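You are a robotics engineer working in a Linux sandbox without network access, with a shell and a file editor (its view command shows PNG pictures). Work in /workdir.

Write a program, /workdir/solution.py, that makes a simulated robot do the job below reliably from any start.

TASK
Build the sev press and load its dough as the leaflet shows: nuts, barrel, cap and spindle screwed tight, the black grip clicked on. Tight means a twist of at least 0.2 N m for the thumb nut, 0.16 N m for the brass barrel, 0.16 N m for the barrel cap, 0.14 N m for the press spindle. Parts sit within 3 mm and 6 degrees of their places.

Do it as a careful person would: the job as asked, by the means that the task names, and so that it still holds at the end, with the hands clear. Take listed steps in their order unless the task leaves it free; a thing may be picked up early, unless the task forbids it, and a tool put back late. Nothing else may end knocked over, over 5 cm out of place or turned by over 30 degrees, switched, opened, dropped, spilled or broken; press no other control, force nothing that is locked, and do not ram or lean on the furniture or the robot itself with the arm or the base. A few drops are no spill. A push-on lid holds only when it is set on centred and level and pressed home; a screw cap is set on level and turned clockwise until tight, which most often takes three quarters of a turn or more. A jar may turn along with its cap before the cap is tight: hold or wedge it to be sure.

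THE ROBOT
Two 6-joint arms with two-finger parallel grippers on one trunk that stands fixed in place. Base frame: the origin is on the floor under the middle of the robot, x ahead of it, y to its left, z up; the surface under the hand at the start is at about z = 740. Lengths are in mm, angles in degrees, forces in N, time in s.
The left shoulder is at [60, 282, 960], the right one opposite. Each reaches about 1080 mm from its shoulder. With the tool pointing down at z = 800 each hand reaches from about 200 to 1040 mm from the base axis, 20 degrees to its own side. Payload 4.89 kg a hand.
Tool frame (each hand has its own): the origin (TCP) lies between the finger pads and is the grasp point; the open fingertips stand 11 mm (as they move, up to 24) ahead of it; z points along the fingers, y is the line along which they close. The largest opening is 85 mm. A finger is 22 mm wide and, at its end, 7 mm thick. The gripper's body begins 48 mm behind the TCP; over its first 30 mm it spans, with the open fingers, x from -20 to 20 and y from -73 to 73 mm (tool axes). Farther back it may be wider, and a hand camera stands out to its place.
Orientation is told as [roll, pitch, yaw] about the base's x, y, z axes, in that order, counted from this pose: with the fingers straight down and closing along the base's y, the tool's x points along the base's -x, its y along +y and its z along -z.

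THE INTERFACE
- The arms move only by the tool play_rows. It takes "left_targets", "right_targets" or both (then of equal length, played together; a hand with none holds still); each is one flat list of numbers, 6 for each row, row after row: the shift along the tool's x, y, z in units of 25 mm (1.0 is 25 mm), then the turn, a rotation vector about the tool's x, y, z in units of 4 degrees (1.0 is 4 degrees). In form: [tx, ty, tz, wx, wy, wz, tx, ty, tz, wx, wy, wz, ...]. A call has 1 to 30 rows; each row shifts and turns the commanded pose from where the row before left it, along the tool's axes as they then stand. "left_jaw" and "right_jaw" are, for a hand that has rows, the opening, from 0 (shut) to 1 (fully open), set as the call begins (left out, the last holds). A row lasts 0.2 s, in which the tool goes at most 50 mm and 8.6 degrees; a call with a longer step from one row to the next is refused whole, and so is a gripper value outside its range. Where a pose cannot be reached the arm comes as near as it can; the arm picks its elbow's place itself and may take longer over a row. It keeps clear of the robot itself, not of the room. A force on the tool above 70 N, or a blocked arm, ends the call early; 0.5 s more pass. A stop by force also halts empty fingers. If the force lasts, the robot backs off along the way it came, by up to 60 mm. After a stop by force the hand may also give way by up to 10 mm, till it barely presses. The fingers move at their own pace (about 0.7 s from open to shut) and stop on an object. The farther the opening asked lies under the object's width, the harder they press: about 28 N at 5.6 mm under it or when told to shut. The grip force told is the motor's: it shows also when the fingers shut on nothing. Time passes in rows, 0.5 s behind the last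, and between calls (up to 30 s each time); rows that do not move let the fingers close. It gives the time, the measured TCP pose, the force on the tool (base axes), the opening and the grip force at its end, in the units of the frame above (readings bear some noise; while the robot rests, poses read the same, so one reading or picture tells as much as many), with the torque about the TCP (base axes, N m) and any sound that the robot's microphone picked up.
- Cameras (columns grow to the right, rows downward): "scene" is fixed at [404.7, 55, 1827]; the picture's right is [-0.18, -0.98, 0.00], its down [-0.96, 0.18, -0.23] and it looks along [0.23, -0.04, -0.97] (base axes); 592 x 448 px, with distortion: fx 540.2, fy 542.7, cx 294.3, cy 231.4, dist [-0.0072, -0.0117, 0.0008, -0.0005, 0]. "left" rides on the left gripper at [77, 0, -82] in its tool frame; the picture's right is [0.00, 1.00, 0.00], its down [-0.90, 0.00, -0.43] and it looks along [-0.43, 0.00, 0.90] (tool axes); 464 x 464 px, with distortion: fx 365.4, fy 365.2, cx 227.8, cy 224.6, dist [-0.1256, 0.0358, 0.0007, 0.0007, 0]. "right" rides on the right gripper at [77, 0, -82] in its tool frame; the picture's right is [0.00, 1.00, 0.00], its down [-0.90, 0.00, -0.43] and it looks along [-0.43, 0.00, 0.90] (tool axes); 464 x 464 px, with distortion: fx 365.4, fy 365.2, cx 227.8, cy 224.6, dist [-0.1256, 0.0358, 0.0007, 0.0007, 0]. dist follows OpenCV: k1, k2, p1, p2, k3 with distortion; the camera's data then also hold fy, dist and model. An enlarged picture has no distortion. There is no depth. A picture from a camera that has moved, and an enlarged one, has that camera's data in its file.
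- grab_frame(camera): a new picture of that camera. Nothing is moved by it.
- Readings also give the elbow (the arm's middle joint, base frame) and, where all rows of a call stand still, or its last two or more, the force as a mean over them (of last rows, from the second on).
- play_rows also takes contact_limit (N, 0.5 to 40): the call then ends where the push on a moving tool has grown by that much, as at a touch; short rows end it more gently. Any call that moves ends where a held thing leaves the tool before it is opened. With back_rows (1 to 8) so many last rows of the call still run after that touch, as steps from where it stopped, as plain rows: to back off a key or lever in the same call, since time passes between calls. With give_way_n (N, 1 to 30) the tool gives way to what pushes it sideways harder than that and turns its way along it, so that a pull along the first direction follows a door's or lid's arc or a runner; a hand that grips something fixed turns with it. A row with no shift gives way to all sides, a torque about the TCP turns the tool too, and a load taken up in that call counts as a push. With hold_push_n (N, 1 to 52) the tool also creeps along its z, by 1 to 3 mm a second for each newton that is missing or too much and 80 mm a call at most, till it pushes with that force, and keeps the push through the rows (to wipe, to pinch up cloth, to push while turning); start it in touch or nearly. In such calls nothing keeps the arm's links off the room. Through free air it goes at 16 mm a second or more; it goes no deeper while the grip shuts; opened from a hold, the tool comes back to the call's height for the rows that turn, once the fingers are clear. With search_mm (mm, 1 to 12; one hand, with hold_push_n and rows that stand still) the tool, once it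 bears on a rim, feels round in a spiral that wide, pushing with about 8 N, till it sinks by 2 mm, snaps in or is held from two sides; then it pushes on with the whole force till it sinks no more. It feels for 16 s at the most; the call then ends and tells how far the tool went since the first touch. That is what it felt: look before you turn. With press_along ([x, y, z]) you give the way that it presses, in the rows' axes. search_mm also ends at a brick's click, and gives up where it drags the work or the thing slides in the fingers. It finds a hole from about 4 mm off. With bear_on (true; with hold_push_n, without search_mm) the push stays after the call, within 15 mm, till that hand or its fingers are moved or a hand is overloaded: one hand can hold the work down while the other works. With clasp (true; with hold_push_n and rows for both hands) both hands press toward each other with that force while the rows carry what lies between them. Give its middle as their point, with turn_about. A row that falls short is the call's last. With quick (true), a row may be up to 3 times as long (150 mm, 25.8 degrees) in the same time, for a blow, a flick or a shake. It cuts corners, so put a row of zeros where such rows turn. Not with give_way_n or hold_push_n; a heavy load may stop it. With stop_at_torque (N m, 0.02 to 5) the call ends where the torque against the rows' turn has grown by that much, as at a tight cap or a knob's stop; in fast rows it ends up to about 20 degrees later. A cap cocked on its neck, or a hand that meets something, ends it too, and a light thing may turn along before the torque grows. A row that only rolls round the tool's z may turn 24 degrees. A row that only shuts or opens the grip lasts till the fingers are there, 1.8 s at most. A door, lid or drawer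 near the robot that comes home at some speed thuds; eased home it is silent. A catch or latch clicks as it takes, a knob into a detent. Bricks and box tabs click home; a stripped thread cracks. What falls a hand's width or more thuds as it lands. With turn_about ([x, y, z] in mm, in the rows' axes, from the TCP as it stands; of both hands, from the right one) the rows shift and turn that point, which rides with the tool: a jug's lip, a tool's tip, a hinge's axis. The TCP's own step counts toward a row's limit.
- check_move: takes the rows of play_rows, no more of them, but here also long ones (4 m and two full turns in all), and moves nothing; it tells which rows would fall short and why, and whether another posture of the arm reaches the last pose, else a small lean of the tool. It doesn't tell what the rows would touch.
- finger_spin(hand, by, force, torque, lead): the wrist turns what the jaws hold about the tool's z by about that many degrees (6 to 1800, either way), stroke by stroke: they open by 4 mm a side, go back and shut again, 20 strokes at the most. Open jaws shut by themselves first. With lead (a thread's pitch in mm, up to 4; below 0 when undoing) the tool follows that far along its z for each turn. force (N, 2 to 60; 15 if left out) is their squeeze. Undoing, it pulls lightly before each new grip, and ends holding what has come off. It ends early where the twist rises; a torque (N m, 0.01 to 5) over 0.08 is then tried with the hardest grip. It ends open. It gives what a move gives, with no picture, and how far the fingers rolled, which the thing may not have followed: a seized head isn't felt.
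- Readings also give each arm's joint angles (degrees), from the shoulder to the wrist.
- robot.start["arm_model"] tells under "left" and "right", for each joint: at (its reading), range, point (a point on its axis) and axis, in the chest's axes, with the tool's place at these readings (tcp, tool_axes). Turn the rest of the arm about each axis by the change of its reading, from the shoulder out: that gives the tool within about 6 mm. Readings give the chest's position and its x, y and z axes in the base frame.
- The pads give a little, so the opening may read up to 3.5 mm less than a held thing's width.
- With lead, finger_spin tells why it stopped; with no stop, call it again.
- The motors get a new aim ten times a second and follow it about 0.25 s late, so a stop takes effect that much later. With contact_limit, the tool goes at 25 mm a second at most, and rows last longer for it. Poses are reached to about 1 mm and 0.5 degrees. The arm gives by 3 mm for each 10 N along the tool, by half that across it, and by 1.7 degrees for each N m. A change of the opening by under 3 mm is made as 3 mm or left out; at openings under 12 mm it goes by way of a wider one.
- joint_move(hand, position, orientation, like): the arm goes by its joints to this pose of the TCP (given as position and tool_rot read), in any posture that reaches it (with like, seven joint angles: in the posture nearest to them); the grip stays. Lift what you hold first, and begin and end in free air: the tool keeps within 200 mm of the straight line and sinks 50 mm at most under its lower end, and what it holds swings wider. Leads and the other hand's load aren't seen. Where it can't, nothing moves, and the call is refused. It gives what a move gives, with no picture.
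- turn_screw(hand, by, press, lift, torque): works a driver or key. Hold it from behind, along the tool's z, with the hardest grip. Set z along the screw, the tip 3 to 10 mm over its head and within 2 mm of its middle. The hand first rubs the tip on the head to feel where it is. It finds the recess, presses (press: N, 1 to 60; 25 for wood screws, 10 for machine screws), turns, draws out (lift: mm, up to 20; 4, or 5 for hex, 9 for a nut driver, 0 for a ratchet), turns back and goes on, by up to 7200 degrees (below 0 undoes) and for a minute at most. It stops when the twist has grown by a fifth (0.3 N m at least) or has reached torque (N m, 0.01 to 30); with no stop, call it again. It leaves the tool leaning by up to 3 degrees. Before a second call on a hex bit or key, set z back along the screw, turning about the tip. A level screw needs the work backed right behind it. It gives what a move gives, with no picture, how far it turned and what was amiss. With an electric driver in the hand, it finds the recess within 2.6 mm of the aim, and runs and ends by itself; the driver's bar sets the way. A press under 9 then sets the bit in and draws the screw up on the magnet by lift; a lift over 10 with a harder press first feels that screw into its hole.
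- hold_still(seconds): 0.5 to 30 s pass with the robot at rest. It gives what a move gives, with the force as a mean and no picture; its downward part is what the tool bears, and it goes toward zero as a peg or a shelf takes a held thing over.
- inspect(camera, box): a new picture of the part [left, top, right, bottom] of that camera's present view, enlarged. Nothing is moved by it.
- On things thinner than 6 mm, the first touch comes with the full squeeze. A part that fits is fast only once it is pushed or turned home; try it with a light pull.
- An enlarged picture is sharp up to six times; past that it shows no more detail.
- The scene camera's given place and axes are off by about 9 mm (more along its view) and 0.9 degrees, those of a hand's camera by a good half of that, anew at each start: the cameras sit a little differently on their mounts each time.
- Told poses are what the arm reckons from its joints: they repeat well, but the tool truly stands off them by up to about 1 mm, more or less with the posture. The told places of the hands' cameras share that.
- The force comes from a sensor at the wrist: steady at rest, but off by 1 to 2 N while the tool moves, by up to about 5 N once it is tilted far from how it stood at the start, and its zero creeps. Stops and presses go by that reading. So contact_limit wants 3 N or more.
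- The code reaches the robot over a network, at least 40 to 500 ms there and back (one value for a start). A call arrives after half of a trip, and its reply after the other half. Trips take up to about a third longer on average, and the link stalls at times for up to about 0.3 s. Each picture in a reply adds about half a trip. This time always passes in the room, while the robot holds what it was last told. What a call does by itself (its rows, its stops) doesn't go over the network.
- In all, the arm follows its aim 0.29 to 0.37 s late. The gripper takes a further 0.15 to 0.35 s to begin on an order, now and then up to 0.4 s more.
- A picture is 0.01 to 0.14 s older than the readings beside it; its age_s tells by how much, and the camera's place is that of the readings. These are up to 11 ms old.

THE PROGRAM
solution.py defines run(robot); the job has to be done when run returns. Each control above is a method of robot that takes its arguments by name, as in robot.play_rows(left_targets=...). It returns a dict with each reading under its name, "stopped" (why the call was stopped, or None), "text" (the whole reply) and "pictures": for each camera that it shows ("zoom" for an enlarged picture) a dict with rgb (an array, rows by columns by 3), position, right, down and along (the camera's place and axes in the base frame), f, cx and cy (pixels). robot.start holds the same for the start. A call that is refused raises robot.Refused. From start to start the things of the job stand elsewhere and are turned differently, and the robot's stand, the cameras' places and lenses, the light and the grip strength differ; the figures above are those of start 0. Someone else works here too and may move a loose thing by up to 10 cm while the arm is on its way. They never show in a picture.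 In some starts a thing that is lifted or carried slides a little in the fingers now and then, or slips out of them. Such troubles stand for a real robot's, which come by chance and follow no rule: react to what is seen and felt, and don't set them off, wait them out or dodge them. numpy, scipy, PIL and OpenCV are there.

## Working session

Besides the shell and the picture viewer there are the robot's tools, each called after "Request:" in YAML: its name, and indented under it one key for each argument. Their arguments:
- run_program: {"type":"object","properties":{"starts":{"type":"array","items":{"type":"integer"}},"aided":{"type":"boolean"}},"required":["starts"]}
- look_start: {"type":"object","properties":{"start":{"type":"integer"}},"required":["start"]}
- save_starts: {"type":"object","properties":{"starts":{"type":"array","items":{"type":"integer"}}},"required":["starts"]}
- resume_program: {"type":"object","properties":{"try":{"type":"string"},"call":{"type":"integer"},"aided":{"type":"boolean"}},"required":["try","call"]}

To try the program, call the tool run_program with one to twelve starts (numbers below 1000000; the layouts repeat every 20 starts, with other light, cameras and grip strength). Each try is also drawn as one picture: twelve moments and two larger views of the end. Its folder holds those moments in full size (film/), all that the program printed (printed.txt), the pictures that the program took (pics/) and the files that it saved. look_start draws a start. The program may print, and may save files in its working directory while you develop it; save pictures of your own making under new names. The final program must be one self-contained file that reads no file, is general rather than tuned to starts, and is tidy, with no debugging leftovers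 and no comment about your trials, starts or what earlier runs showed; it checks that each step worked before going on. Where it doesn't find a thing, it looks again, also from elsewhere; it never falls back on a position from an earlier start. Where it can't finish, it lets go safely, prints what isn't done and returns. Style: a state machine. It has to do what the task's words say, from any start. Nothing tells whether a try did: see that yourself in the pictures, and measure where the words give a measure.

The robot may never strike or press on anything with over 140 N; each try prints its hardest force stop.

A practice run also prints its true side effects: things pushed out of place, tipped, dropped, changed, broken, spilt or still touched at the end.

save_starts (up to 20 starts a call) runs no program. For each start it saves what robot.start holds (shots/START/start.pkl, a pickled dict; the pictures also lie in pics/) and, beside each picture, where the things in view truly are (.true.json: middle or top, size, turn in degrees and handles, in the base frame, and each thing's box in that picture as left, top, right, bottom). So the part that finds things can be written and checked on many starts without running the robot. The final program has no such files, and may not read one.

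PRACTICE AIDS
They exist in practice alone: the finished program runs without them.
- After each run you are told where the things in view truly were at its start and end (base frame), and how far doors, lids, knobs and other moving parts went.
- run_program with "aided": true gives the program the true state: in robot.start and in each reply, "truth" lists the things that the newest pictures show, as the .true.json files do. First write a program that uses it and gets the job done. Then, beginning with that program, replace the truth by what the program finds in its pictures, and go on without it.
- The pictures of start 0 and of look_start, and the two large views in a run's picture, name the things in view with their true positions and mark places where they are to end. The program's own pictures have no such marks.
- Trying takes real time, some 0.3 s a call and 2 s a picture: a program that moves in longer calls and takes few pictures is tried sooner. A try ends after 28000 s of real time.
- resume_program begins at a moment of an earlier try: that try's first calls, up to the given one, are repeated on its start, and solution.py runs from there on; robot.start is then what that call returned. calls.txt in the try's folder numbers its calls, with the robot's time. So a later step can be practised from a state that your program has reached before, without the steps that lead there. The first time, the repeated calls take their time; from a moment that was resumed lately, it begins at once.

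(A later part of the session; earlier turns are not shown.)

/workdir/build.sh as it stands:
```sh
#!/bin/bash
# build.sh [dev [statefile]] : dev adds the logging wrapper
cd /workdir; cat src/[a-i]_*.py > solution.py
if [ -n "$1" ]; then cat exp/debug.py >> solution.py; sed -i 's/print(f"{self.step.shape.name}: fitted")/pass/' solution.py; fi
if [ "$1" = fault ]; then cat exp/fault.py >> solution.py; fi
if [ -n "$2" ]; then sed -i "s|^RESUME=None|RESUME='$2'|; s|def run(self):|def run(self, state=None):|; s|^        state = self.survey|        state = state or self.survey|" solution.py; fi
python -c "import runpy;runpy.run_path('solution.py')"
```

```bash
cd /workdir && grep -c "The press is built" v/o1.txt v/o2.txt; grep "Not done\|Traceback" v/o1.txt v/o2.txt; cp -r src src_030; rm -rf src_027b; ./build.sh fault
```

```text
v/o1.txt:6
v/o2.txt:6
```

Request:
run_program:
  starts: [130,137,139,142,154,155,160,161]
  aided: true

```text
start 130: the program ran to its end; ended at 1467 s after 788 calls; force stops 0; side effects: none; picture: runs/030_start130/film.png
truly, at the start (base frame, mm): press base middle [750.0, 98.0, 774.0], turned -87.0 degrees; catch dish middle [815.0, 260.0, 761.0], turned -90.0 degrees; leg sleeve middle [676.0, 255.0, 770.0], turned 160.0 degrees; leg sleeve middle [750.0, 267.0, 770.0], turned 38.0 degrees; leg sleeve middle [678.0, 301.0, 770.0], turned 94.0 degrees; three-armed cradle middle [824.0, 412.0, 761.0], turned -128.0 degrees; steel die middle [604.0, -97.0, 755.0], turned -38.0 degrees; dough roll middle [909.0, -182.0, 759.0], turned -88.0 degrees; white piston middle [803.0, -37.0, 756.0], turned 17.0 degrees; thumb nut middle [625.0, 240.0, 756.0], turned -90.0 degrees; thumb nut middle [625.0, 300.0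, 756.0], turned -90.0 degrees; thumb nut middle [625.0, 342.0, 756.0], turned -21.0 degrees; brass barrel middle [676.0, -263.0, 782.0], turned 87.0 degrees; barrel cap middle [640.0, -185.0, 759.0], turned -90.0 degrees; press spindle middle [767.0, -96.0, 760.0], turned 36.0 degrees; black hand grip middle [561.0, -223.0, 753.0], turned 88.0 degrees
truly, at the end (base frame, mm): press base middle [750.0, 98.0, 774.0], turned -87.0 degrees; catch dish middle [749.0, 98.0, 764.0], turned -91.0 degrees; leg sleeve middle [809.0, 101.0, 773.0], turned 140.0 degrees; leg sleeve middle [722.0, 45.0, 773.0], turned 13.0 degrees; leg sleeve middle [716.0, 148.0, 773.0], turned 132.0 degrees; three-armed cradle middle [742.0, 85.0, 801.0], turned 153.0 degrees; thumb nut middle [809.0, 101.0, 809.0], turned -119.0 degrees; thumb nut middle [717.0, 148.0, 809.0], turned -117.0 degrees; thumb nut middle [723.0, 45.0, 809.0], turned -69.0 degrees; brass barrel middle [749.0, 98.0, 836.0], turned -40.0 degrees; barrel cap middle [749.0, 98.0, 871.0], turned -71.0 degrees; black hand grip middle [749.0, 98.0, 937.0], turned 108.0 degrees; yellow t-shirt middle [683.0, -541.0, 772.0], its own corners (two of the hem, then the upper outer ends) [[604.0, -545.0, 741.0], [676.0, -537.0, 741.0], [732.0, -639.0, 741.0], [628.0, -464.0, 741.0]], the middle of its top edge [767.0, -564.0, 745.0], 21% lying open; blue napkin middle [692.0, 668.0, 765.0], its own corners [[650.0, 676.0, 741.0], [688.0, 778.0, 741.0], [642.0, 687.0, 789.0], [757.0, 544.0, 743.0]], 21% lying open
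faults [('cradle', ['flip']), ('nut', ['drop']), ('barrel', ['drop']), ('roll', ['drop']), ('cap', ['drop'])]
thumb nut: injected drop
brass barrel: injected drop
dough roll: injected drop
barrel cap: injected drop
The press is built and loaded.
time 1467.3 calls 788

start 137: the program ran to its end; ended at 1622 s after 871 calls; force stops 0; side effects: none; picture: runs/030_start137/film.png
truly, at the start (base frame, mm): press base middle [704.0, 32.0, 774.0], turned 165.0 degrees; catch dish middle [765.0, 210.0, 761.0], turned -90.0 degrees; leg sleeve middle [651.0, 428.0, 770.0], turned 115.0 degrees; leg sleeve middle [586.0, 376.0, 770.0], turned -165.0 degrees; leg sleeve middle [667.0, 244.0, 770.0], turned 125.0 degrees; three-armed cradle middle [788.0, 393.0, 760.0], turned -124.0 degrees; steel die middle [604.0, -150.0, 755.0], turned 153.0 degrees; dough roll middle [761.0, -355.0, 768.0], turned 86.0 degrees; white piston middle [675.0, -145.0, 760.0], turned -90.0 degrees; thumb nut middle [575.0, 190.0, 756.0], turned -90.0 degrees; thumb nut middle [575.0, 250.0, 756.0], turned -90.0 degrees; thumb nut middle [575.0, 310.0, 756.0], turned -90.0 degrees; brass barrel middle [615.0, -350.0, 782.0], turned 100.0 degrees; barrel cap middle [590.0, -235.0, 759.0], turned -90.0 degrees; press spindle middle [736.0, -134.0, 760.0], turned 33.0 degrees; black hand grip middle [441.0, -245.0, 753.0], turned -24.0 degrees
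truly, at the end (base frame, mm): press base middle [703.0, 32.0, 774.0], turned 165.0 degrees; catch dish middle [703.0, 33.0, 764.0], turned -133.0 degrees; leg sleeve middle [761.0, 48.0, 773.0], turned 24.0 degrees; leg sleeve middle [660.0, 75.0, 773.0], turned 38.0 degrees; leg sleeve middle [687.0, -25.0, 773.0], turned 112.0 degrees; three-armed cradle middle [700.0, 18.0, 801.0], turned 165.0 degrees; thumb nut middle [661.0, 75.0, 809.0], turned -102.0 degrees; thumb nut middle [688.0, -26.0, 809.0], turned -118.0 degrees; thumb nut middle [761.0, 48.0, 809.0], turned -117.0 degrees; brass barrel middle [703.0, 32.0, 835.0], turned 145.0 degrees; barrel cap middle [703.0, 32.0, 871.0], turned -83.0 degrees; black hand grip middle [703.0, 32.0, 937.0], turned 2.0 degrees; yellow t-shirt middle [633.0, -590.0, 772.0], its own corners (two of the hem, then the upper outer ends) [[554.0, -595.0, 741.0], [626.0, -587.0, 741.0], [682.0, -689.0, 741.0], [579.0, -513.0, 741.0]], the middle of its top edge [717.0, -613.0, 745.0], 21% lying open; blue napkin middle [641.0, 618.0, 765.0], its own corners [[600.0, 626.0, 741.0], [638.0, 728.0, 741.0], [592.0, 637.0, 789.0], [707.0, 494.0, 743.0]], 21% lying open; leg board middle [680.0, 295.0, 748.0], turned -90.0 degrees
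faults [('cradle', ['drop']), ('die', ['drop']), ('barrel', ['drop']), ('piston', ['drop']), ('cap', ['drop']), ('grip', ['drop'])]
leg sleeve: a move was stopped (stopped in row 13 (left hand): the held thing left the tool; the commanded pose is now the measured one)
cradle: injected drop
steel die: injected drop
brass barrel: injected drop
white piston: injected drop
white piston: there is no way to take it
barrel cap: injected drop
black hand grip: injected drop
The press is built and loaded.
time 1622.0 calls 871

start 139: the program ran to its end; ended at 1414 s after 784 calls; force stops 0; side effects: none; picture: runs/030_start139/film.png
truly, at the start (base frame, mm): press base middle [738.0, -40.0, 774.0], turned -80.0 degrees; catch dish middle [815.0, 160.0, 761.0], turned -90.0 degrees; leg sleeve middle [723.0, 147.0, 770.0], turned -158.0 degrees; leg sleeve middle [748.0, 220.0, 770.0], turned 81.0 degrees; leg sleeve middle [647.0, 333.0, 770.0], turned -164.0 degrees; three-armed cradle middle [823.0, 350.0, 762.0], turned -173.0 degrees; steel die middle [658.0, -207.0, 755.0], turned 111.0 degrees; dough roll middle [807.0, -371.0, 768.0], turned 46.0 degrees; white piston middle [725.0, -195.0, 760.0], turned -90.0 degrees; thumb nut middle [621.0, 119.0, 756.0], turned 21.0 degrees; thumb nut middle [625.0, 200.0, 756.0], turned -90.0 degrees; thumb nut middle [625.0, 260.0, 756.0], turned -90.0 degrees; brass barrel middle [729.0, -322.0, 782.0], turned 102.0 degrees; barrel cap middle [640.0, -285.0, 759.0], turned -90.0 degrees; press spindle middle [796.0, -200.0, 759.0], turned 151.0 degrees; black hand grip middle [522.0, -388.0, 753.0], turned -19.0 degrees
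truly, at the end (base frame, mm): press base middle [737.0, -40.0, 774.0], turned -80.0 degrees; catch dish middle [738.0, -41.0, 764.0], turned -75.0 degrees; leg sleeve middle [797.0, -30.0, 773.0], turned -163.0 degrees; leg sleeve middle [717.0, -97.0, 773.0], turned 51.0 degrees; leg sleeve middle [699.0, 6.0, 773.0], turned 115.0 degrees; three-armed cradle middle [732.0, -55.0, 801.0], turned 160.0 degrees; thumb nut middle [796.0, -30.0, 809.0], turned 5.0 degrees; thumb nut middle [699.0, 6.0, 809.0], turned -117.0 degrees; thumb nut middle [717.0, -97.0, 809.0], turned -125.0 degrees; brass barrel middle [737.0, -40.0, 835.0], turned -172.0 degrees; barrel cap middle [737.0, -40.0, 871.0], turned 129.0 degrees; press spindle middle [737.0, -40.0, 900.0], turned -15.0 degrees; black hand grip middle [737.0, -40.0, 937.0], turned 11.0 degrees; blue napkin middle [692.0, 568.0, 765.0], its own corners [[650.0, 576.0, 741.0], [688.0, 678.0, 741.0], [642.0, 587.0, 789.0], [757.0, 444.0, 743.0]], 21% lying open; yellow t-shirt middle [683.0, -641.0, 772.0], its own corners (two of the hem, then the upper outer ends) [[604.0, -645.0, 741.0], [676.0, -637.0, 741.0], [732.0, -739.0, 741.0], [628.0, -564.0, 741.0]], the middle of its top edge [767.0, -664.0, 745.0], 21% lying open
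faults [('barrel', ['drop']), ('cap', ['flip', 'drop']), ('spindle', ['drop'])]
brass barrel: injected drop
brass barrel: it is not where it was seen
barrel cap: injected drop
barrel cap: it is not where it was seen
press spindle: injected drop
The press is built and loaded.
time 1414.2 calls 784

start 142: the program ran to its end; ended at 1303 s after 713 calls; force stops 0; side effects: none; picture: runs/030_start142/film.png
truly, at the start (base frame, mm): press base middle [638.0, 153.0, 774.0], turned -87.0 degrees; catch dish middle [692.0, 313.0, 761.0], turned 34.0 degrees; leg sleeve middle [587.0, 284.0, 770.0], turned -89.0 degrees; leg sleeve middle [558.0, 456.0, 770.0], turned 138.0 degrees; leg sleeve middle [614.0, 436.0, 770.0], turned 21.0 degrees; three-armed cradle middle [722.0, 470.0, 760.0], turned -114.0 degrees; steel die middle [490.0, -24.0, 753.0], turned -50.0 degrees; dough roll middle [609.0, -247.0, 768.0], turned 87.0 degrees; white piston middle [606.0, -44.0, 760.0], turned 139.0 degrees; thumb nut middle [527.0, 282.0, 756.0], turned -89.0 degrees; thumb nut middle [526.0, 342.0, 756.0], turned -89.0 degrees; thumb nut middle [514.0, 434.0, 756.0], turned -53.0 degrees; brass barrel middle [685.0, -227.0, 782.0], turned -153.0 degrees; barrel cap middle [540.0, -135.0, 759.0], turned -90.0 degrees; press spindle middle [720.0, -45.0, 783.0], turned -90.0 degrees; black hand grip middle [380.0, -166.0, 753.0], turned 109.0 degrees
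truly, at the end (base frame, mm): press base middle [638.0, 153.0, 774.0], turned -87.0 degrees; catch dish middle [638.0, 153.0, 764.0], turned 46.0 degrees; leg sleeve middle [606.0, 203.0, 773.0], turned -92.0 degrees; leg sleeve middle [697.0, 155.0, 773.0], turned 108.0 degrees; leg sleeve middle [610.0, 99.0, 773.0], turned -19.0 degrees; three-armed cradle middle [654.0, 153.0, 801.0], turned -87.0 degrees; thumb nut middle [611.0, 99.0, 809.0], turned -117.0 degrees; thumb nut middle [698.0, 155.0, 809.0], turned -114.0 degrees; thumb nut middle [605.0, 203.0, 809.0], turned -80.0 degrees; brass barrel middle [639.0, 152.0, 836.0], turned -118.0 degrees; barrel cap middle [639.0, 152.0, 871.0], turned -57.0 degrees; black hand grip middle [639.0, 152.0, 937.0], turned 122.0 degrees; yellow t-shirt middle [583.0, -491.0, 772.0], its own corners (two of the hem, then the upper outer ends) [[504.0, -495.0, 741.0], [576.0, -487.0, 741.0], [632.0, -589.0, 741.0], [528.0, -414.0, 741.0]], the middle of its top edge [667.0, -514.0, 745.0], 21% lying open; leg board middle [630.0, 390.0, 748.0], turned -89.0 degrees; blue napkin middle [592.0, 718.0, 765.0], its own corners [[550.0, 726.0, 741.0], [588.0, 828.0, 741.0], [542.0, 737.0, 789.0], [657.0, 594.0, 743.0]], 21% lying open
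faults [('dish', ['drop']), ('sleeve', ['drop']), ('cradle', ['drop']), ('nut', ['drop']), ('nut', ['drop']), ('cap', ['drop']), ('spindle', ['drop'])]
catch dish: injected drop
leg sleeve: injected drop
cradle: injected drop
thumb nut: injected drop
thumb nut: injected drop
barrel cap: injected drop
press spindle: injected drop
The press is built and loaded.
time 1303.4 calls 713

start 154: the program ran to its end; ended at 1427 s after 798 calls; force stops 0; side effects: none; picture: runs/030_start154/film.png
truly, at the start (base frame, mm): press base middle [619.0, 5.0, 774.0], turned -94.0 degrees; catch dish middle [715.0, 160.0, 761.0], turned -90.0 degrees; leg sleeve middle [629.0, 158.0, 770.0], turned -52.0 degrees; leg sleeve middle [598.0, 334.0, 770.0], turned -86.0 degrees; leg sleeve middle [584.0, 283.0, 770.0], turned -148.0 degrees; three-armed cradle middle [727.0, 337.0, 761.0], turned 82.0 degrees; steel die middle [488.0, -173.0, 753.0], turned -17.0 degrees; dough roll middle [643.0, -313.0, 768.0], turned -111.0 degrees; white piston middle [550.0, -428.0, 758.0], turned 84.0 degrees; thumb nut middle [525.0, 140.0, 756.0], turned -90.0 degrees; thumb nut middle [525.0, 200.0, 756.0], turned -90.0 degrees; thumb nut middle [501.0, 334.0, 756.0], turned 135.0 degrees; brass barrel middle [778.0, -320.0, 779.0], turned 11.0 degrees; barrel cap middle [540.0, -285.0, 759.0], turned -90.0 degrees; press spindle middle [738.0, -156.0, 754.0], turned 34.0 degrees; black hand grip middle [407.0, -321.0, 753.0], turned 16.0 degrees
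truly, at the end (base frame, mm): press base middle [614.0, 3.0, 774.0], turned -98.0 degrees; catch dish middle [614.0, 2.0, 764.0], turned -82.0 degrees; leg sleeve middle [673.0, -6.0, 773.0], turned -39.0 degrees; leg sleeve middle [578.0, -44.0, 773.0], turned -155.0 degrees; leg sleeve middle [592.0, 59.0, 773.0], turned -178.0 degrees; three-armed cradle middle [608.0, 17.0, 801.0], turned 22.0 degrees; thumb nut middle [592.0, 58.0, 809.0], turned -114.0 degrees; thumb nut middle [577.0, -44.0, 809.0], turned -127.0 degrees; thumb nut middle [674.0, -6.0, 809.0], turned -59.0 degrees; brass barrel middle [614.0, 3.0, 835.0], turned 36.0 degrees; barrel cap middle [614.0, 3.0, 871.0], turned 15.0 degrees; press spindle middle [614.0, 3.0, 900.0], turned 67.0 degrees; black hand grip middle [614.0, 3.0, 937.0], turned 52.0 degrees; blue napkin middle [591.0, 568.0, 765.0], its own corners [[550.0, 576.0, 741.0], [588.0, 678.0, 741.0], [542.0, 587.0, 789.0], [657.0, 444.0, 743.0]], 21% lying open; yellow t-shirt middle [583.0, -640.0, 772.0], its own corners (two of the hem, then the upper outer ends) [[504.0, -645.0, 741.0], [576.0, -637.0, 741.0], [632.0, -739.0, 741.0], [529.0, -563.0, 741.0]], the middle of its top edge [667.0, -664.0, 745.0], 21% lying open; barrel board middle [630.0, -285.0, 754.0], turned -90.0 degrees
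faults [('dish', ['drop']), ('sleeve', ['drop']), ('nut', ['drop']), ('cap', ['drop'])]
catch dish: injected drop
leg sleeve: injected drop
thumb nut: injected drop
barrel cap: injected drop
The press is built and loaded.
time 1427.1 calls 798

start 155: the program ran to its end; ended at 1240 s after 638 calls; force stops 0; side effects: none; picture: runs/030_start155/film.png
truly, at the start (base frame, mm): press base middle [708.0, 114.0, 774.0], turned -91.0 degrees; catch dish middle [765.0, 260.0, 761.0], turned -90.0 degrees; leg sleeve middle [652.0, 245.0, 770.0], turned -168.0 degrees; leg sleeve middle [614.0, 439.0, 770.0], turned -152.0 degrees; leg sleeve middle [589.0, 394.0, 770.0], turned -176.0 degrees; three-armed cradle middle [794.0, 415.0, 759.0], turned 18.0 degrees; steel die middle [548.0, -88.0, 755.0], turned -1.0 degrees; dough roll middle [752.0, -204.0, 768.0], turned -110.0 degrees; white piston middle [675.0, -95.0, 760.0], turned -90.0 degrees; thumb nut middle [586.0, 222.0, 756.0], turned 44.0 degrees; thumb nut middle [575.0, 300.0, 756.0], turned -90.0 degrees; thumb nut middle [518.0, 378.0, 747.0], turned 64.0 degrees; brass barrel middle [772.0, -299.0, 782.0], turned 179.0 degrees; barrel cap middle [565.0, -190.0, 759.0], turned 169.0 degrees; press spindle middle [610.0, -56.0, 757.0], turned 76.0 degrees; black hand grip middle [450.0, -231.0, 753.0], turned 11.0 degrees
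truly, at the end (base frame, mm): press base middle [708.0, 114.0, 774.0], turned -91.0 degrees; catch dish middle [708.0, 114.0, 764.0], turned -147.0 degrees; leg sleeve middle [679.0, 166.0, 773.0], turned -111.0 degrees; leg sleeve middle [678.0, 62.0, 773.0], turned -173.0 degrees; leg sleeve middle [777.0, 170.0, 748.0], turned 40.0 degrees; three-armed cradle middle [794.0, 415.0, 759.0], turned 18.0 degrees; steel die middle [548.0, -88.0, 755.0], turned -1.0 degrees; white piston middle [675.0, -95.0, 760.0], turned -90.0 degrees; thumb nut middle [586.0, 222.0, 756.0], turned 44.0 degrees; thumb nut middle [575.0, 300.0, 756.0], turned -90.0 degrees; thumb nut middle [518.0, 378.0, 747.0], turned 64.0 degrees; brass barrel middle [772.0, -299.0, 782.0], turned 179.0 degrees; barrel cap middle [565.0, -190.0, 759.0], turned 169.0 degrees; press spindle middle [610.0, -56.0, 757.0], turned 76.0 degrees; black hand grip middle [450.0, -231.0, 753.0], turned 11.0 degrees; yellow t-shirt middle [633.0, -541.0, 772.0], its own corners (two of the hem, then the upper outer ends) [[554.0, -545.0, 741.0], [626.0, -537.0, 741.0], [682.0, -639.0, 741.0], [578.0, -464.0, 741.0]], the middle of its top edge [717.0, -564.0, 745.0], 21% lying open
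faults [('sleeve', ['drop']), ('sleeve', ['drop']), ('sleeve', ['drop']), ('nut', ['drop']), ('roll', ['drop']), ('grip', ['drop'])]
catch dish: it slipped out of the fingers
catch dish: it is not where it was seen
leg sleeve: injected drop
leg sleeve: injected drop
leg sleeve: injected drop
leg sleeve: there is no way to take it
leg sleeve: there is no way to take it
leg sleeve: it is not where it was seen
leg sleeve: it is not where it was seen
leg sleeve: it is not where it was seen
leg sleeve: it is not where it was seen
leg sleeve: it is not where it was seen
leg sleeve: there is no way to take it
leg sleeve: it is not where it was seen
leg sleeve: it is not in sight
Not done: leg sleeve, cradle, thumb nut, thumb nut, thumb nut, steel die, brass barrel, dough roll, white piston, barrel cap, press spindle, black hand grip
time 1240.3 calls 638

start 160: the program ran to its end; ended at 1817 s after 957 calls; force stops 0; side effects: none; picture: runs/030_start160/film.png
truly, at the start (base frame, mm): press base middle [744.0, 36.0, 774.0], turned -112.0 degrees; catch dish middle [752.0, 244.0, 761.0], turned 102.0 degrees; leg sleeve middle [673.0, 207.0, 770.0], turned -170.0 degrees; leg sleeve middle [630.0, 314.0, 770.0], turned 122.0 degrees; leg sleeve middle [666.0, 318.0, 770.0], turned 6.0 degrees; three-armed cradle middle [806.0, 393.0, 763.0], turned -150.0 degrees; steel die middle [635.0, -145.0, 755.0], turned -90.0 degrees; dough roll middle [721.0, -237.0, 768.0], turned 71.0 degrees; white piston middle [725.0, -145.0, 760.0], turned -90.0 degrees; thumb nut middle [625.0, 190.0, 756.0], turned -90.0 degrees; thumb nut middle [625.0, 250.0, 756.0], turned -90.0 degrees; thumb nut middle [581.0, 402.0, 752.0], turned 87.0 degrees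; brass barrel middle [818.0, -330.0, 782.0], turned -13.0 degrees; barrel cap middle [640.0, -215.0, 759.0], turned -172.0 degrees; press spindle middle [842.0, -136.0, 760.0], turned -86.0 degrees; black hand grip middle [628.0, -291.0, 762.0], turned 83.0 degrees
truly, at the end (base frame, mm): press base middle [744.0, 36.0, 774.0], turned -112.0 degrees; catch dish middle [744.0, 35.0, 764.0], turned 78.0 degrees; leg sleeve middle [696.0, -1.0, 773.0], turned 138.0 degrees; leg sleeve middle [736.0, 96.0, 773.0], turned 108.0 degrees; leg sleeve middle [799.0, 13.0, 773.0], turned -50.0 degrees; three-armed cradle middle [758.0, 29.0, 801.0], turned -112.0 degrees; thumb nut middle [696.0, -1.0, 809.0], turned -109.0 degrees; thumb nut middle [736.0, 95.0, 809.0], turned -126.0 degrees; thumb nut middle [799.0, 13.0, 809.0], turned 131.0 degrees; brass barrel middle [744.0, 35.0, 835.0], turned 13.0 degrees; barrel cap middle [744.0, 35.0, 871.0], turned -143.0 degrees; press spindle middle [744.0, 35.0, 900.0], turned 98.0 degrees; black hand grip middle [744.0, 35.0, 937.0], turned 113.0 degrees; yellow t-shirt middle [683.0, -591.0, 772.0], its own corners (two of the hem, then the upper outer ends) [[604.0, -595.0, 741.0], [676.0, -587.0, 741.0], [732.0, -689.0, 741.0], [628.0, -514.0, 741.0]], the middle of its top edge [767.0, -614.0, 745.0], 21% lying open; blue napkin middle [692.0, 618.0, 765.0], its own corners [[650.0, 626.0, 741.0], [688.0, 728.0, 741.0], [642.0, 637.0, 789.0], [757.0, 494.0, 743.0]], 21% lying open
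faults [('sleeve', ['drop']), ('sleeve', ['drop']), ('nut', ['drop']), ('piston', ['drop'])]
leg sleeve: injected drop
leg sleeve: injected drop
cradle: it did not come up with the hand
thumb nut: injected drop
white piston: injected drop
press spindle: it is not where it was seen
press spindle: it is not where it was seen
press spindle: it is not where it was seen
press spindle: it is not where it was seen
press spindle: it is not where it was seen
press spindle: it is not where it was seen
black hand grip: a move was stopped (stopped in row 8 (right hand): the held thing left the tool; the commanded pose is now the measured one)
black hand grip: it is not where it was seen
The press is built and loaded.
time 1816.5 calls 957

start 161: the program ran to its end; ended at 1554 s after 879 calls; force stops 0; side effects: none; picture: runs/030_start161/film.png
truly, at the start (base frame, mm): press base middle [753.0, 146.0, 774.0], turned -88.0 degrees; catch dish middle [815.0, 310.0, 761.0], turned -90.0 degrees; leg sleeve middle [683.0, 310.0, 770.0], turned 170.0 degrees; leg sleeve middle [720.0, 323.0, 770.0], turned 148.0 degrees; leg sleeve middle [847.0, 374.0, 770.0], turned -102.0 degrees; three-armed cradle middle [691.0, 516.0, 756.0], turned -12.0 degrees; steel die middle [611.0, -56.0, 755.0], turned -47.0 degrees; dough roll middle [747.0, -254.0, 768.0], turned 178.0 degrees; white piston middle [725.0, -45.0, 760.0], turned -90.0 degrees; thumb nut middle [613.0, 246.0, 752.0], turned 4.0 degrees; thumb nut middle [625.0, 350.0, 756.0], turned -90.0 degrees; thumb nut middle [625.0, 410.0, 756.0], turned -90.0 degrees; brass barrel middle [875.0, -158.0, 780.0], turned -134.0 degrees; barrel cap middle [651.0, -148.0, 759.0], turned 88.0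 degrees; press spindle middle [854.0, -31.0, 759.0], turned -21.0 degrees; black hand grip middle [460.0, -164.0, 753.0], turned 49.0 degrees
truly, at the end (base frame, mm): press base middle [753.0, 145.0, 774.0], turned -88.0 degrees; catch dish middle [752.0, 144.0, 764.0], turned -99.0 degrees; leg sleeve middle [812.0, 147.0, 773.0], turned 144.0 degrees; leg sleeve middle [724.0, 92.0, 773.0], turned 94.0 degrees; leg sleeve middle [720.0, 196.0, 773.0], turned -66.0 degrees; three-armed cradle middle [768.0, 146.0, 801.0], turned -88.0 degrees; thumb nut middle [813.0, 147.0, 809.0], turned 99.0 degrees; thumb nut middle [721.0, 196.0, 809.0], turned -100.0 degrees; thumb nut middle [725.0, 92.0, 809.0], turned -130.0 degrees; brass barrel middle [753.0, 145.0, 836.0], turned -97.0 degrees; barrel cap middle [753.0, 145.0, 872.0], turned 116.0 degrees; press spindle middle [753.0, 145.0, 900.0], turned -69.0 degrees; black hand grip middle [753.0, 145.0, 937.0], turned 92.0 degrees; yellow t-shirt middle [683.0, -491.0, 772.0], its own corners (two of the hem, then the upper outer ends) [[604.0, -495.0, 741.0], [676.0, -487.0, 741.0], [732.0, -589.0, 741.0], [628.0, -414.0, 741.0]], the middle of its top edge [767.0, -514.0, 745.0], 21% lying open; leg board middle [730.0, 396.0, 748.0], turned -90.0 degrees
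faults [('cradle', ['drop']), ('roll', ['drop']), ('piston', ['drop']), ('cap', ['drop']), ('grip', ['drop'])]
cradle: injected drop
cradle: a move was stopped (stopped in row 18 (left hand): the held thing left the tool; the commanded pose is now the measured one)
dough roll: injected drop
white piston: injected drop
barrel cap: injected drop
black hand grip: injected drop
black hand grip: it is not where it was seen
The press is built and loaded.
time 1553.9 calls 879
```

```bash
cd /workdir; n=$(grep -n "^# locate press spindle" runs/030_start160/log.txt | head -1 | cut -d: -f1); sed -n "$n,\$p" runs/030_start160/log.txt | grep "^#\|SETBACK\|press spindle sc\|grasp" | cut -c1-190 | head -70
```

```text
# locate press spindle call595 t1051.3
  > locate.recognise v[597, 599] press spindle sc0.29 su12 p[819.0, -156.5, 739.7] tilt75.6 yaw25.7 TRUE [857.0, -136.0, 760.0] tilt79 z[738.0, 781.0]
  SETBACK it is not where it was seen
# recover press spindle call599 t1056.5
# survey press spindle call601 t1062.7
    press spindle sc0.42 su97 p[870.7, -70.6, 764.9] tilt84.1 yaw-152.2 
    press spindle sc0.41 su40 p[708.6, 36.4, 760.3] tilt81.9 yaw31.5 
# locate press spindle call626 t1083.8
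  > locate.recognise v[629, 631] press spindle sc0.09 su-0 p[723.0, 102.3, 739.3] tilt70.1 yaw-78.7
  SETBACK it is not where it was seen
# recover press spindle call631 t1122.4
# survey press spindle call633 t1132.8
    press spindle sc0.44 su85 p[880.5, -72.1, 754.5] tilt92.9 yaw70.4 
    press spindle sc0.36 su38 p[720.6, 60.5, 777.0] tilt84.7 yaw-49.3 
# locate press spindle call658 t1153.4
  > locate.recognise v[661, 663] press spindle sc0.39 su22 p[712.6, 49.8, 773.7] tilt73.3 yaw-100.0
  SETBACK it is not where it was seen
# recover press spindle call663 t1191.0
# survey press spindle call665 t1200.3
    press spindle sc0.38 su42 p[852.2, -157.7, 755.0] tilt79.1 yaw111.9 
    press spindle sc0.46 su28 p[744.5, 65.7, 777.2] tilt91.9 yaw168.0 
# locate press spindle call690 t1222.0
  > locate.recognise v[693, 695] press spindle sc0.25 su13 p[773.7, 36.2, 779.3] tilt95.6 yaw-0.1
  SETBACK it is not where it was seen
# recover press spindle call695 t1260.3
# survey press spindle call697 t1270.3
    press spindle sc0.38 su43 p[865.8, -106.5, 752.6] tilt75.1 yaw-130.0 
    press spindle sc0.38 su27 p[784.1, 41.1, 775.9] tilt81.1 yaw-177.9 
# locate press spindle call722 t1291.0
  > locate.recognise v[725, 727] press spindle sc0.38 su16 p[759.8, 56.9, 780.3] tilt2.3 yaw-0.0
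  SETBACK it is not where it was seen
# recover press spindle call727 t1329.0
# survey press spindle call729 t1339.9
    press spindle sc0.41 su73 p[882.6, -62.4, 752.6] tilt81.6 yaw-154.4 
    press spindle sc0.33 su8 p[756.5, -12.7, 763.5] tilt80.3 yaw-171.2 
# locate press spindle call754 t1360.5
  > locate.recognise v[757, 759] press spindle sc0.32 su9 p[762.3, 3.7, 759.7] tilt97.9 yaw-0.3
  SETBACK it is not where it was seen
# recover press spindle call759 t1398.1
# survey press spindle call761 t1407.5
    press spindle sc0.57 su154 p[852.7, -169.9, 755.6] tilt80.9 yaw38.3 
# locate press spindle call786 t1426.7
  > locate.recognise v[789, 791] press spindle sc0.71 su154 p[850.1, -168.4, 752.2] tilt79.2 yaw80.1 TRUE [857.0, -136.0, 760.0] tilt79 z[738.0, 781.0]
# pick press spindle call791 t1465.2
  > grasp tool19 lean60 Band(width=25.4, height=51.5, depth=5) pad[ 0.   0.  18.9] open39
  > pick.fit v[789, 791, 793] press spindle sc0.73 su233 p[849.8, -168.5, 752.7] tilt79.1 yaw79.6 TRUE [857.0, -136.0, 760.0] tilt79 z[738.0, 781.0]
  > pick.fit v[793] press spindle sc0.70 su85 p[849.6, -168.4, 752.6] tilt78.6 yaw79.6 TRUE [857.0, -136.0, 760.0] tilt79 z[738.0, 781.0]
# fit_part press spindle call796 t1476.6
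  > see_load.fit v[798] press spindle sc0.61 su60 p[742.2, 35.5, 911.1] tilt0.6 yaw52.9 TRUE [743.0, 35.0, 945.0] tilt1 z[910.0, 979.0]
  > see_load.best_fit v[798] press spindle sc0.62 su61 p[742.6, 36.4, 911.2] tilt1.0 yaw52.9 TRUE [743.0, 35.0, 945.0] tilt1 z[910.0, 979.0]
# start_thread press spindle call803 t1489.1
# fit_part press spindle call811 t1521.9
  > see_load.fit v[813] press spindle sc0.48 su36 p[741.8, 36.1, 911.1] tilt0.7 yaw22.4 TRUE [744.0, 36.0, 946.0] tilt7 z[910.0, 982.0]
  > see_load.best_fit v[813] press spindle sc0.65 su65 p[743.8, 37.7, 912.1] tilt4.5 yaw21.5 TRUE [744.0, 36.0, 946.0] tilt7 z[910.0, 982.0]
# start_thread press spindle call818 t1531.4
# check press spindle call827 t1552.3
  > see_seated.best_fit v[829] press spindle sc0.65 su64 p[743.0, 34.9, 879.8] tilt0.2 yaw7.7 TRUE [744.0, 35.0, 913.0] tilt0 z[879.0, 947.0]
# screw press spindle call830 t1554.8
# check press spindle call850 t1603.9
  > see_seated.best_fit v[852] press spindle sc0.63 su59 p[742.8, 35.0, 867.1] tilt0.3 yaw7.7 TRUE [744.0, 35.0, 900.0] tilt0 z[866.0, 934.0]
# next_step press spindle call853 t1605.5
# locate black hand grip call853 t1605.5
# pick black hand grip call857 t1612.5
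  > grasp tool0 lean0 Band(width=55, height=19, depth=8) pad[ 0.   0.  11.8] open69
# fit_part black hand grip call862 t1622.5
  SETBACK a move was stopped (stopped in row 8 (right hand): the held thing left the tool; the commanded pose is now the measured one)
# recover black hand grip call866 t1627.7
# survey black hand grip call871 t1634.7
# locate black hand grip call896 t1655.9
  SETBACK it is not where it was seen
```

```bash
cd /workdir && n=$(grep -n "FAULT drop" runs/030_start155/log.txt | tail -1 | cut -d: -f1); sed -n "$n,\$p" runs/030_start155/log.txt | grep "^# \(locate\|pick\)\|SETBACK\|leg sleeve sc\|grasp\|board sc" | cut -c1-170 | head -50; ls runs/030_start155/*.pkl
```

```text
  SETBACK injected drop
    leg sleeve sc0.67 su184 p[789.3, 154.8, 747.7] tilt91.7 yaw29.6 
    board sc0.76 su272 p[678.8, 345.5, 739.8] tilt0.1 yaw0.1 
    board sc0.69 su270 p[679.4, -185.0, 739.8] tilt0.0 yaw-0.1 
# locate leg sleeve call321 t499.4
  > locate.recognise v[324, 326] leg sleeve sc0.83 su148 p[790.0, 155.1, 747.5] tilt90.2 yaw39.2 TRUE [777.0, 170.0, 748.0] tilt90 z[737.0, 760.0]
# locate leg sleeve call329 t540.3
  > locate.recognise v[331, 333] leg sleeve sc0.82 su149 p[762.7, 187.1, 747.6] tilt90.1 yaw131.7 TRUE [777.0, 170.0, 748.0] tilt90 z[737.0, 760.0]
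# pick leg sleeve call333 t545.7
  > grasp None
  > grasp None
  > grasp None
  SETBACK there is no way to take it
    leg sleeve sc0.54 su200 p[762.3, 186.7, 746.7] tilt88.5 yaw30.8 
    board sc0.67 su229 p[679.0, 345.7, 739.7] tilt0.1 yaw0.1 
    board sc0.63 su185 p[679.2, -185.0, 739.8] tilt0.1 yaw-0.0 
# locate leg sleeve call360 t601.2
  > locate.recognise v[363, 365] leg sleeve sc0.80 su143 p[762.9, 187.0, 747.3] tilt89.6 yaw-47.2 TRUE [777.0, 170.0, 748.0] tilt90 z[737.0, 760.0]
# pick leg sleeve call365 t639.0
  > grasp None
  > grasp None
  > grasp None
  SETBACK there is no way to take it
    leg sleeve sc0.47 su112 p[547.1, -94.2, 783.8] tilt160.7 yaw30.0 
    leg sleeve sc0.31 su47 p[703.5, 150.0, 767.3] tilt100.2 yaw-89.8 
    board sc0.75 su254 p[679.2, 345.7, 739.8] tilt0.1 yaw0.0 
    board sc0.71 su230 p[678.8, -184.6, 739.8] tilt0.0 yaw-0.1 
# locate leg sleeve call392 t688.0
  > locate.recognise v[395, 397] leg sleeve sc0.79 su143 p[678.8, 166.9, 751.8] tilt0.0 yaw178.4 TRUE [679.0, 166.0, 773.0] tilt0 z[752.0, 794.0]
  SETBACK it is not where it was seen
    leg sleeve sc0.46 su91 p[609.0, -74.2, 765.7] tilt91.0 yaw-105.7 
    leg sleeve sc0.31 su43 p[730.9, 120.2, 791.7] tilt162.7 yaw-149.9 
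    board sc0.76 su273 p[679.1, 345.5, 739.8] tilt0.1 yaw0.1 
    board sc0.68 su270 p[679.2, -184.9, 739.8] tilt0.0 yaw-0.1 
# locate leg sleeve call423 t750.8
  > locate.recognise v[426, 428] leg sleeve sc0.17 su4 p[745.9, 103.4, 749.5] tilt91.0 yaw-60.8
  SETBACK it is not where it was seen
    leg sleeve sc0.37 su193 p[789.3, 154.8, 747.7] tilt91.2 yaw-131.9 
    leg sleeve sc0.33 su19 p[741.4, 118.9, 769.6] tilt94.2 yaw-179.9 
    board sc0.66 su216 p[679.1, 345.7, 739.7] tilt0.1 yaw0.2 
    board sc0.64 su193 p[679.3, -184.9, 739.8] tilt0.1 yaw-0.1 
# locate leg sleeve call454 t817.5
  > locate.recognise v[457, 459] leg sleeve sc0.27 su12 p[780.2, 114.1, 744.2] tilt18.9 yaw135.0
  SETBACK it is not where it was seen
    leg sleeve sc0.48 su96 p[546.4, -94.2, 783.8] tilt164.1 yaw92.3 
    leg sleeve sc0.32 su7 p[668.6, 138.0, 764.1] tilt44.7 yaw51.5 
    board sc0.77 su306 p[679.4, 345.8, 739.8] tilt0.0 yaw0.0 
    board sc0.72 su234 p[679.1, -184.7, 739.8] tilt0.0 yaw-0.1 
# locate leg sleeve call485 t882.7
  > locate.recognise v[488, 490] leg sleeve sc0.81 su139 p[678.7, 166.9, 793.7] tilt179.9 yaw180.0 TRUE [679.0, 166.0, 773.0] tilt0 z[752.0, 794.0]
runs/030_start155/state134.pkl
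runs/030_start155/state144.pkl
runs/030_start155/state209.pkl
runs/030_start155/state218.pkl
runs/030_start155/state280.pkl
runs/030_start155/state289.pkl
runs/030_start155/state45.pkl
runs/030_start155/state55.pkl
runs/030_start155/views.pkl
```

```bash
cd /workdir && ls && wc -l src/* && cat build.sh && grep -n "def " src/i_job.py
```

```text
both.sh
build.sh
cams.pkl
data.py
dev.py
e1.py
e2.py
ed.py
exp
fin.py
final_022.py
geo.pkl
geo1.py
geo2.py
geo3.py
geo4.py
last.sh
lg.sh
lib0.py
mock.py
mock0.py
mont.py
mounts0.pkl
ov.py
pics
runs
shots
solution.py
src
src_014
src_018
src_020
src_021
src_022
src_026
src_027
src_030
st.py
start0
sum.py
survey.py
survey.txt
t1.py
t10.py
t11.py
t12.py
t13.py
t14.py
t15.py
t16.py
t2.py
t20.py
t21.py
t22.py
t23.py
t24.py
t25.py
t26.py
t27.py
t28.py
t29.py
t3.py
t30.py
t31.py
t32.py
t33.py
t34.py
t35.py
t36.py
t37.py
t38.py
t39.py
t4.py
t40.py
t41.py
t42.py
t43.py
t44.py
t5.py
t6.py
t7.py
t8.py
t9.py
tw.py
v
vis0.py
    94 src/a_head.py
   259 src/b_shapes.py
   190 src/c_vision.py
   234 src/d_arm.py
   290 src/e_survey.py
   136 src/f_world.py
    63 src/g_calib.py
   236 src/h_plan.py
   562 src/i_job.py
  2064 total
#!/bin/bash
# build.sh [dev [statefile]] : dev adds the logging wrapper
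cd /workdir; cat src/[a-i]_*.py > solution.py
if [ -n "$1" ]; then cat exp/debug.py >> solution.py; sed -i 's/print(f"{self.step.shape.name}: fitted")/pass/' solution.py; fi
if [ "$1" = fault ]; then cat exp/fault.py >> solution.py; fi
if [ -n "$2" ]; then sed -i "s|^RESUME=None|RESUME='$2'|; s|def run(self):|def run(self, state=None):|; s|^        state = self.survey|        state = state or self.survey|" solution.py; fi
python -c "import runpy;runpy.run_path('solution.py')"
12:    def __init__(self, robot):
20:    def begin_step(self):
31:    def step(self):
34:    def run(self):
48:    def park(self, arm):
53:    def work_with(self, arm):
60:    def seat_foot(self, height):
63:    def seat_axis(self):
67:    def is_seated(self, seen, axis):
74:    def once_seated(self):
80:    def fit_again(self):
85:    def withdraw(self, distance=APPROACH):
90:    def put_down_here(self):
97:    def see_press(self, views, occluders):
108:    def see_seat(self, view, occluders):
119:    def see_load(self, view):
140:    def survey(self):
165:    def calibrate_cameras(self, views):
181:    def locate(self):
216:    def choose_grasp(self):
232:    def pick(self):
263:    def close_on(self, width):
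273:    def unscrew(self):
287:    def resists_pull(self):
295:    def set_down(self):
320:    def fit_part(self):
351:    def lower(self, goal, expect_touch):
369:    def downward(self):
374:    def start_thread(self):
397:    def screw(self):
428:    def tighten(self, zero):
442:    def click(self):
460:    def try_grip(self):
477:    def check(self):
497:    def see_seated(self, view, home):
505:    def see_dough(self, view, home):
512:    def next_step(self):
519:    def look_back(self):
529:    def recover(self):
544:    def finish(self):
549:    def give_up(self):
561:def run(robot):
```

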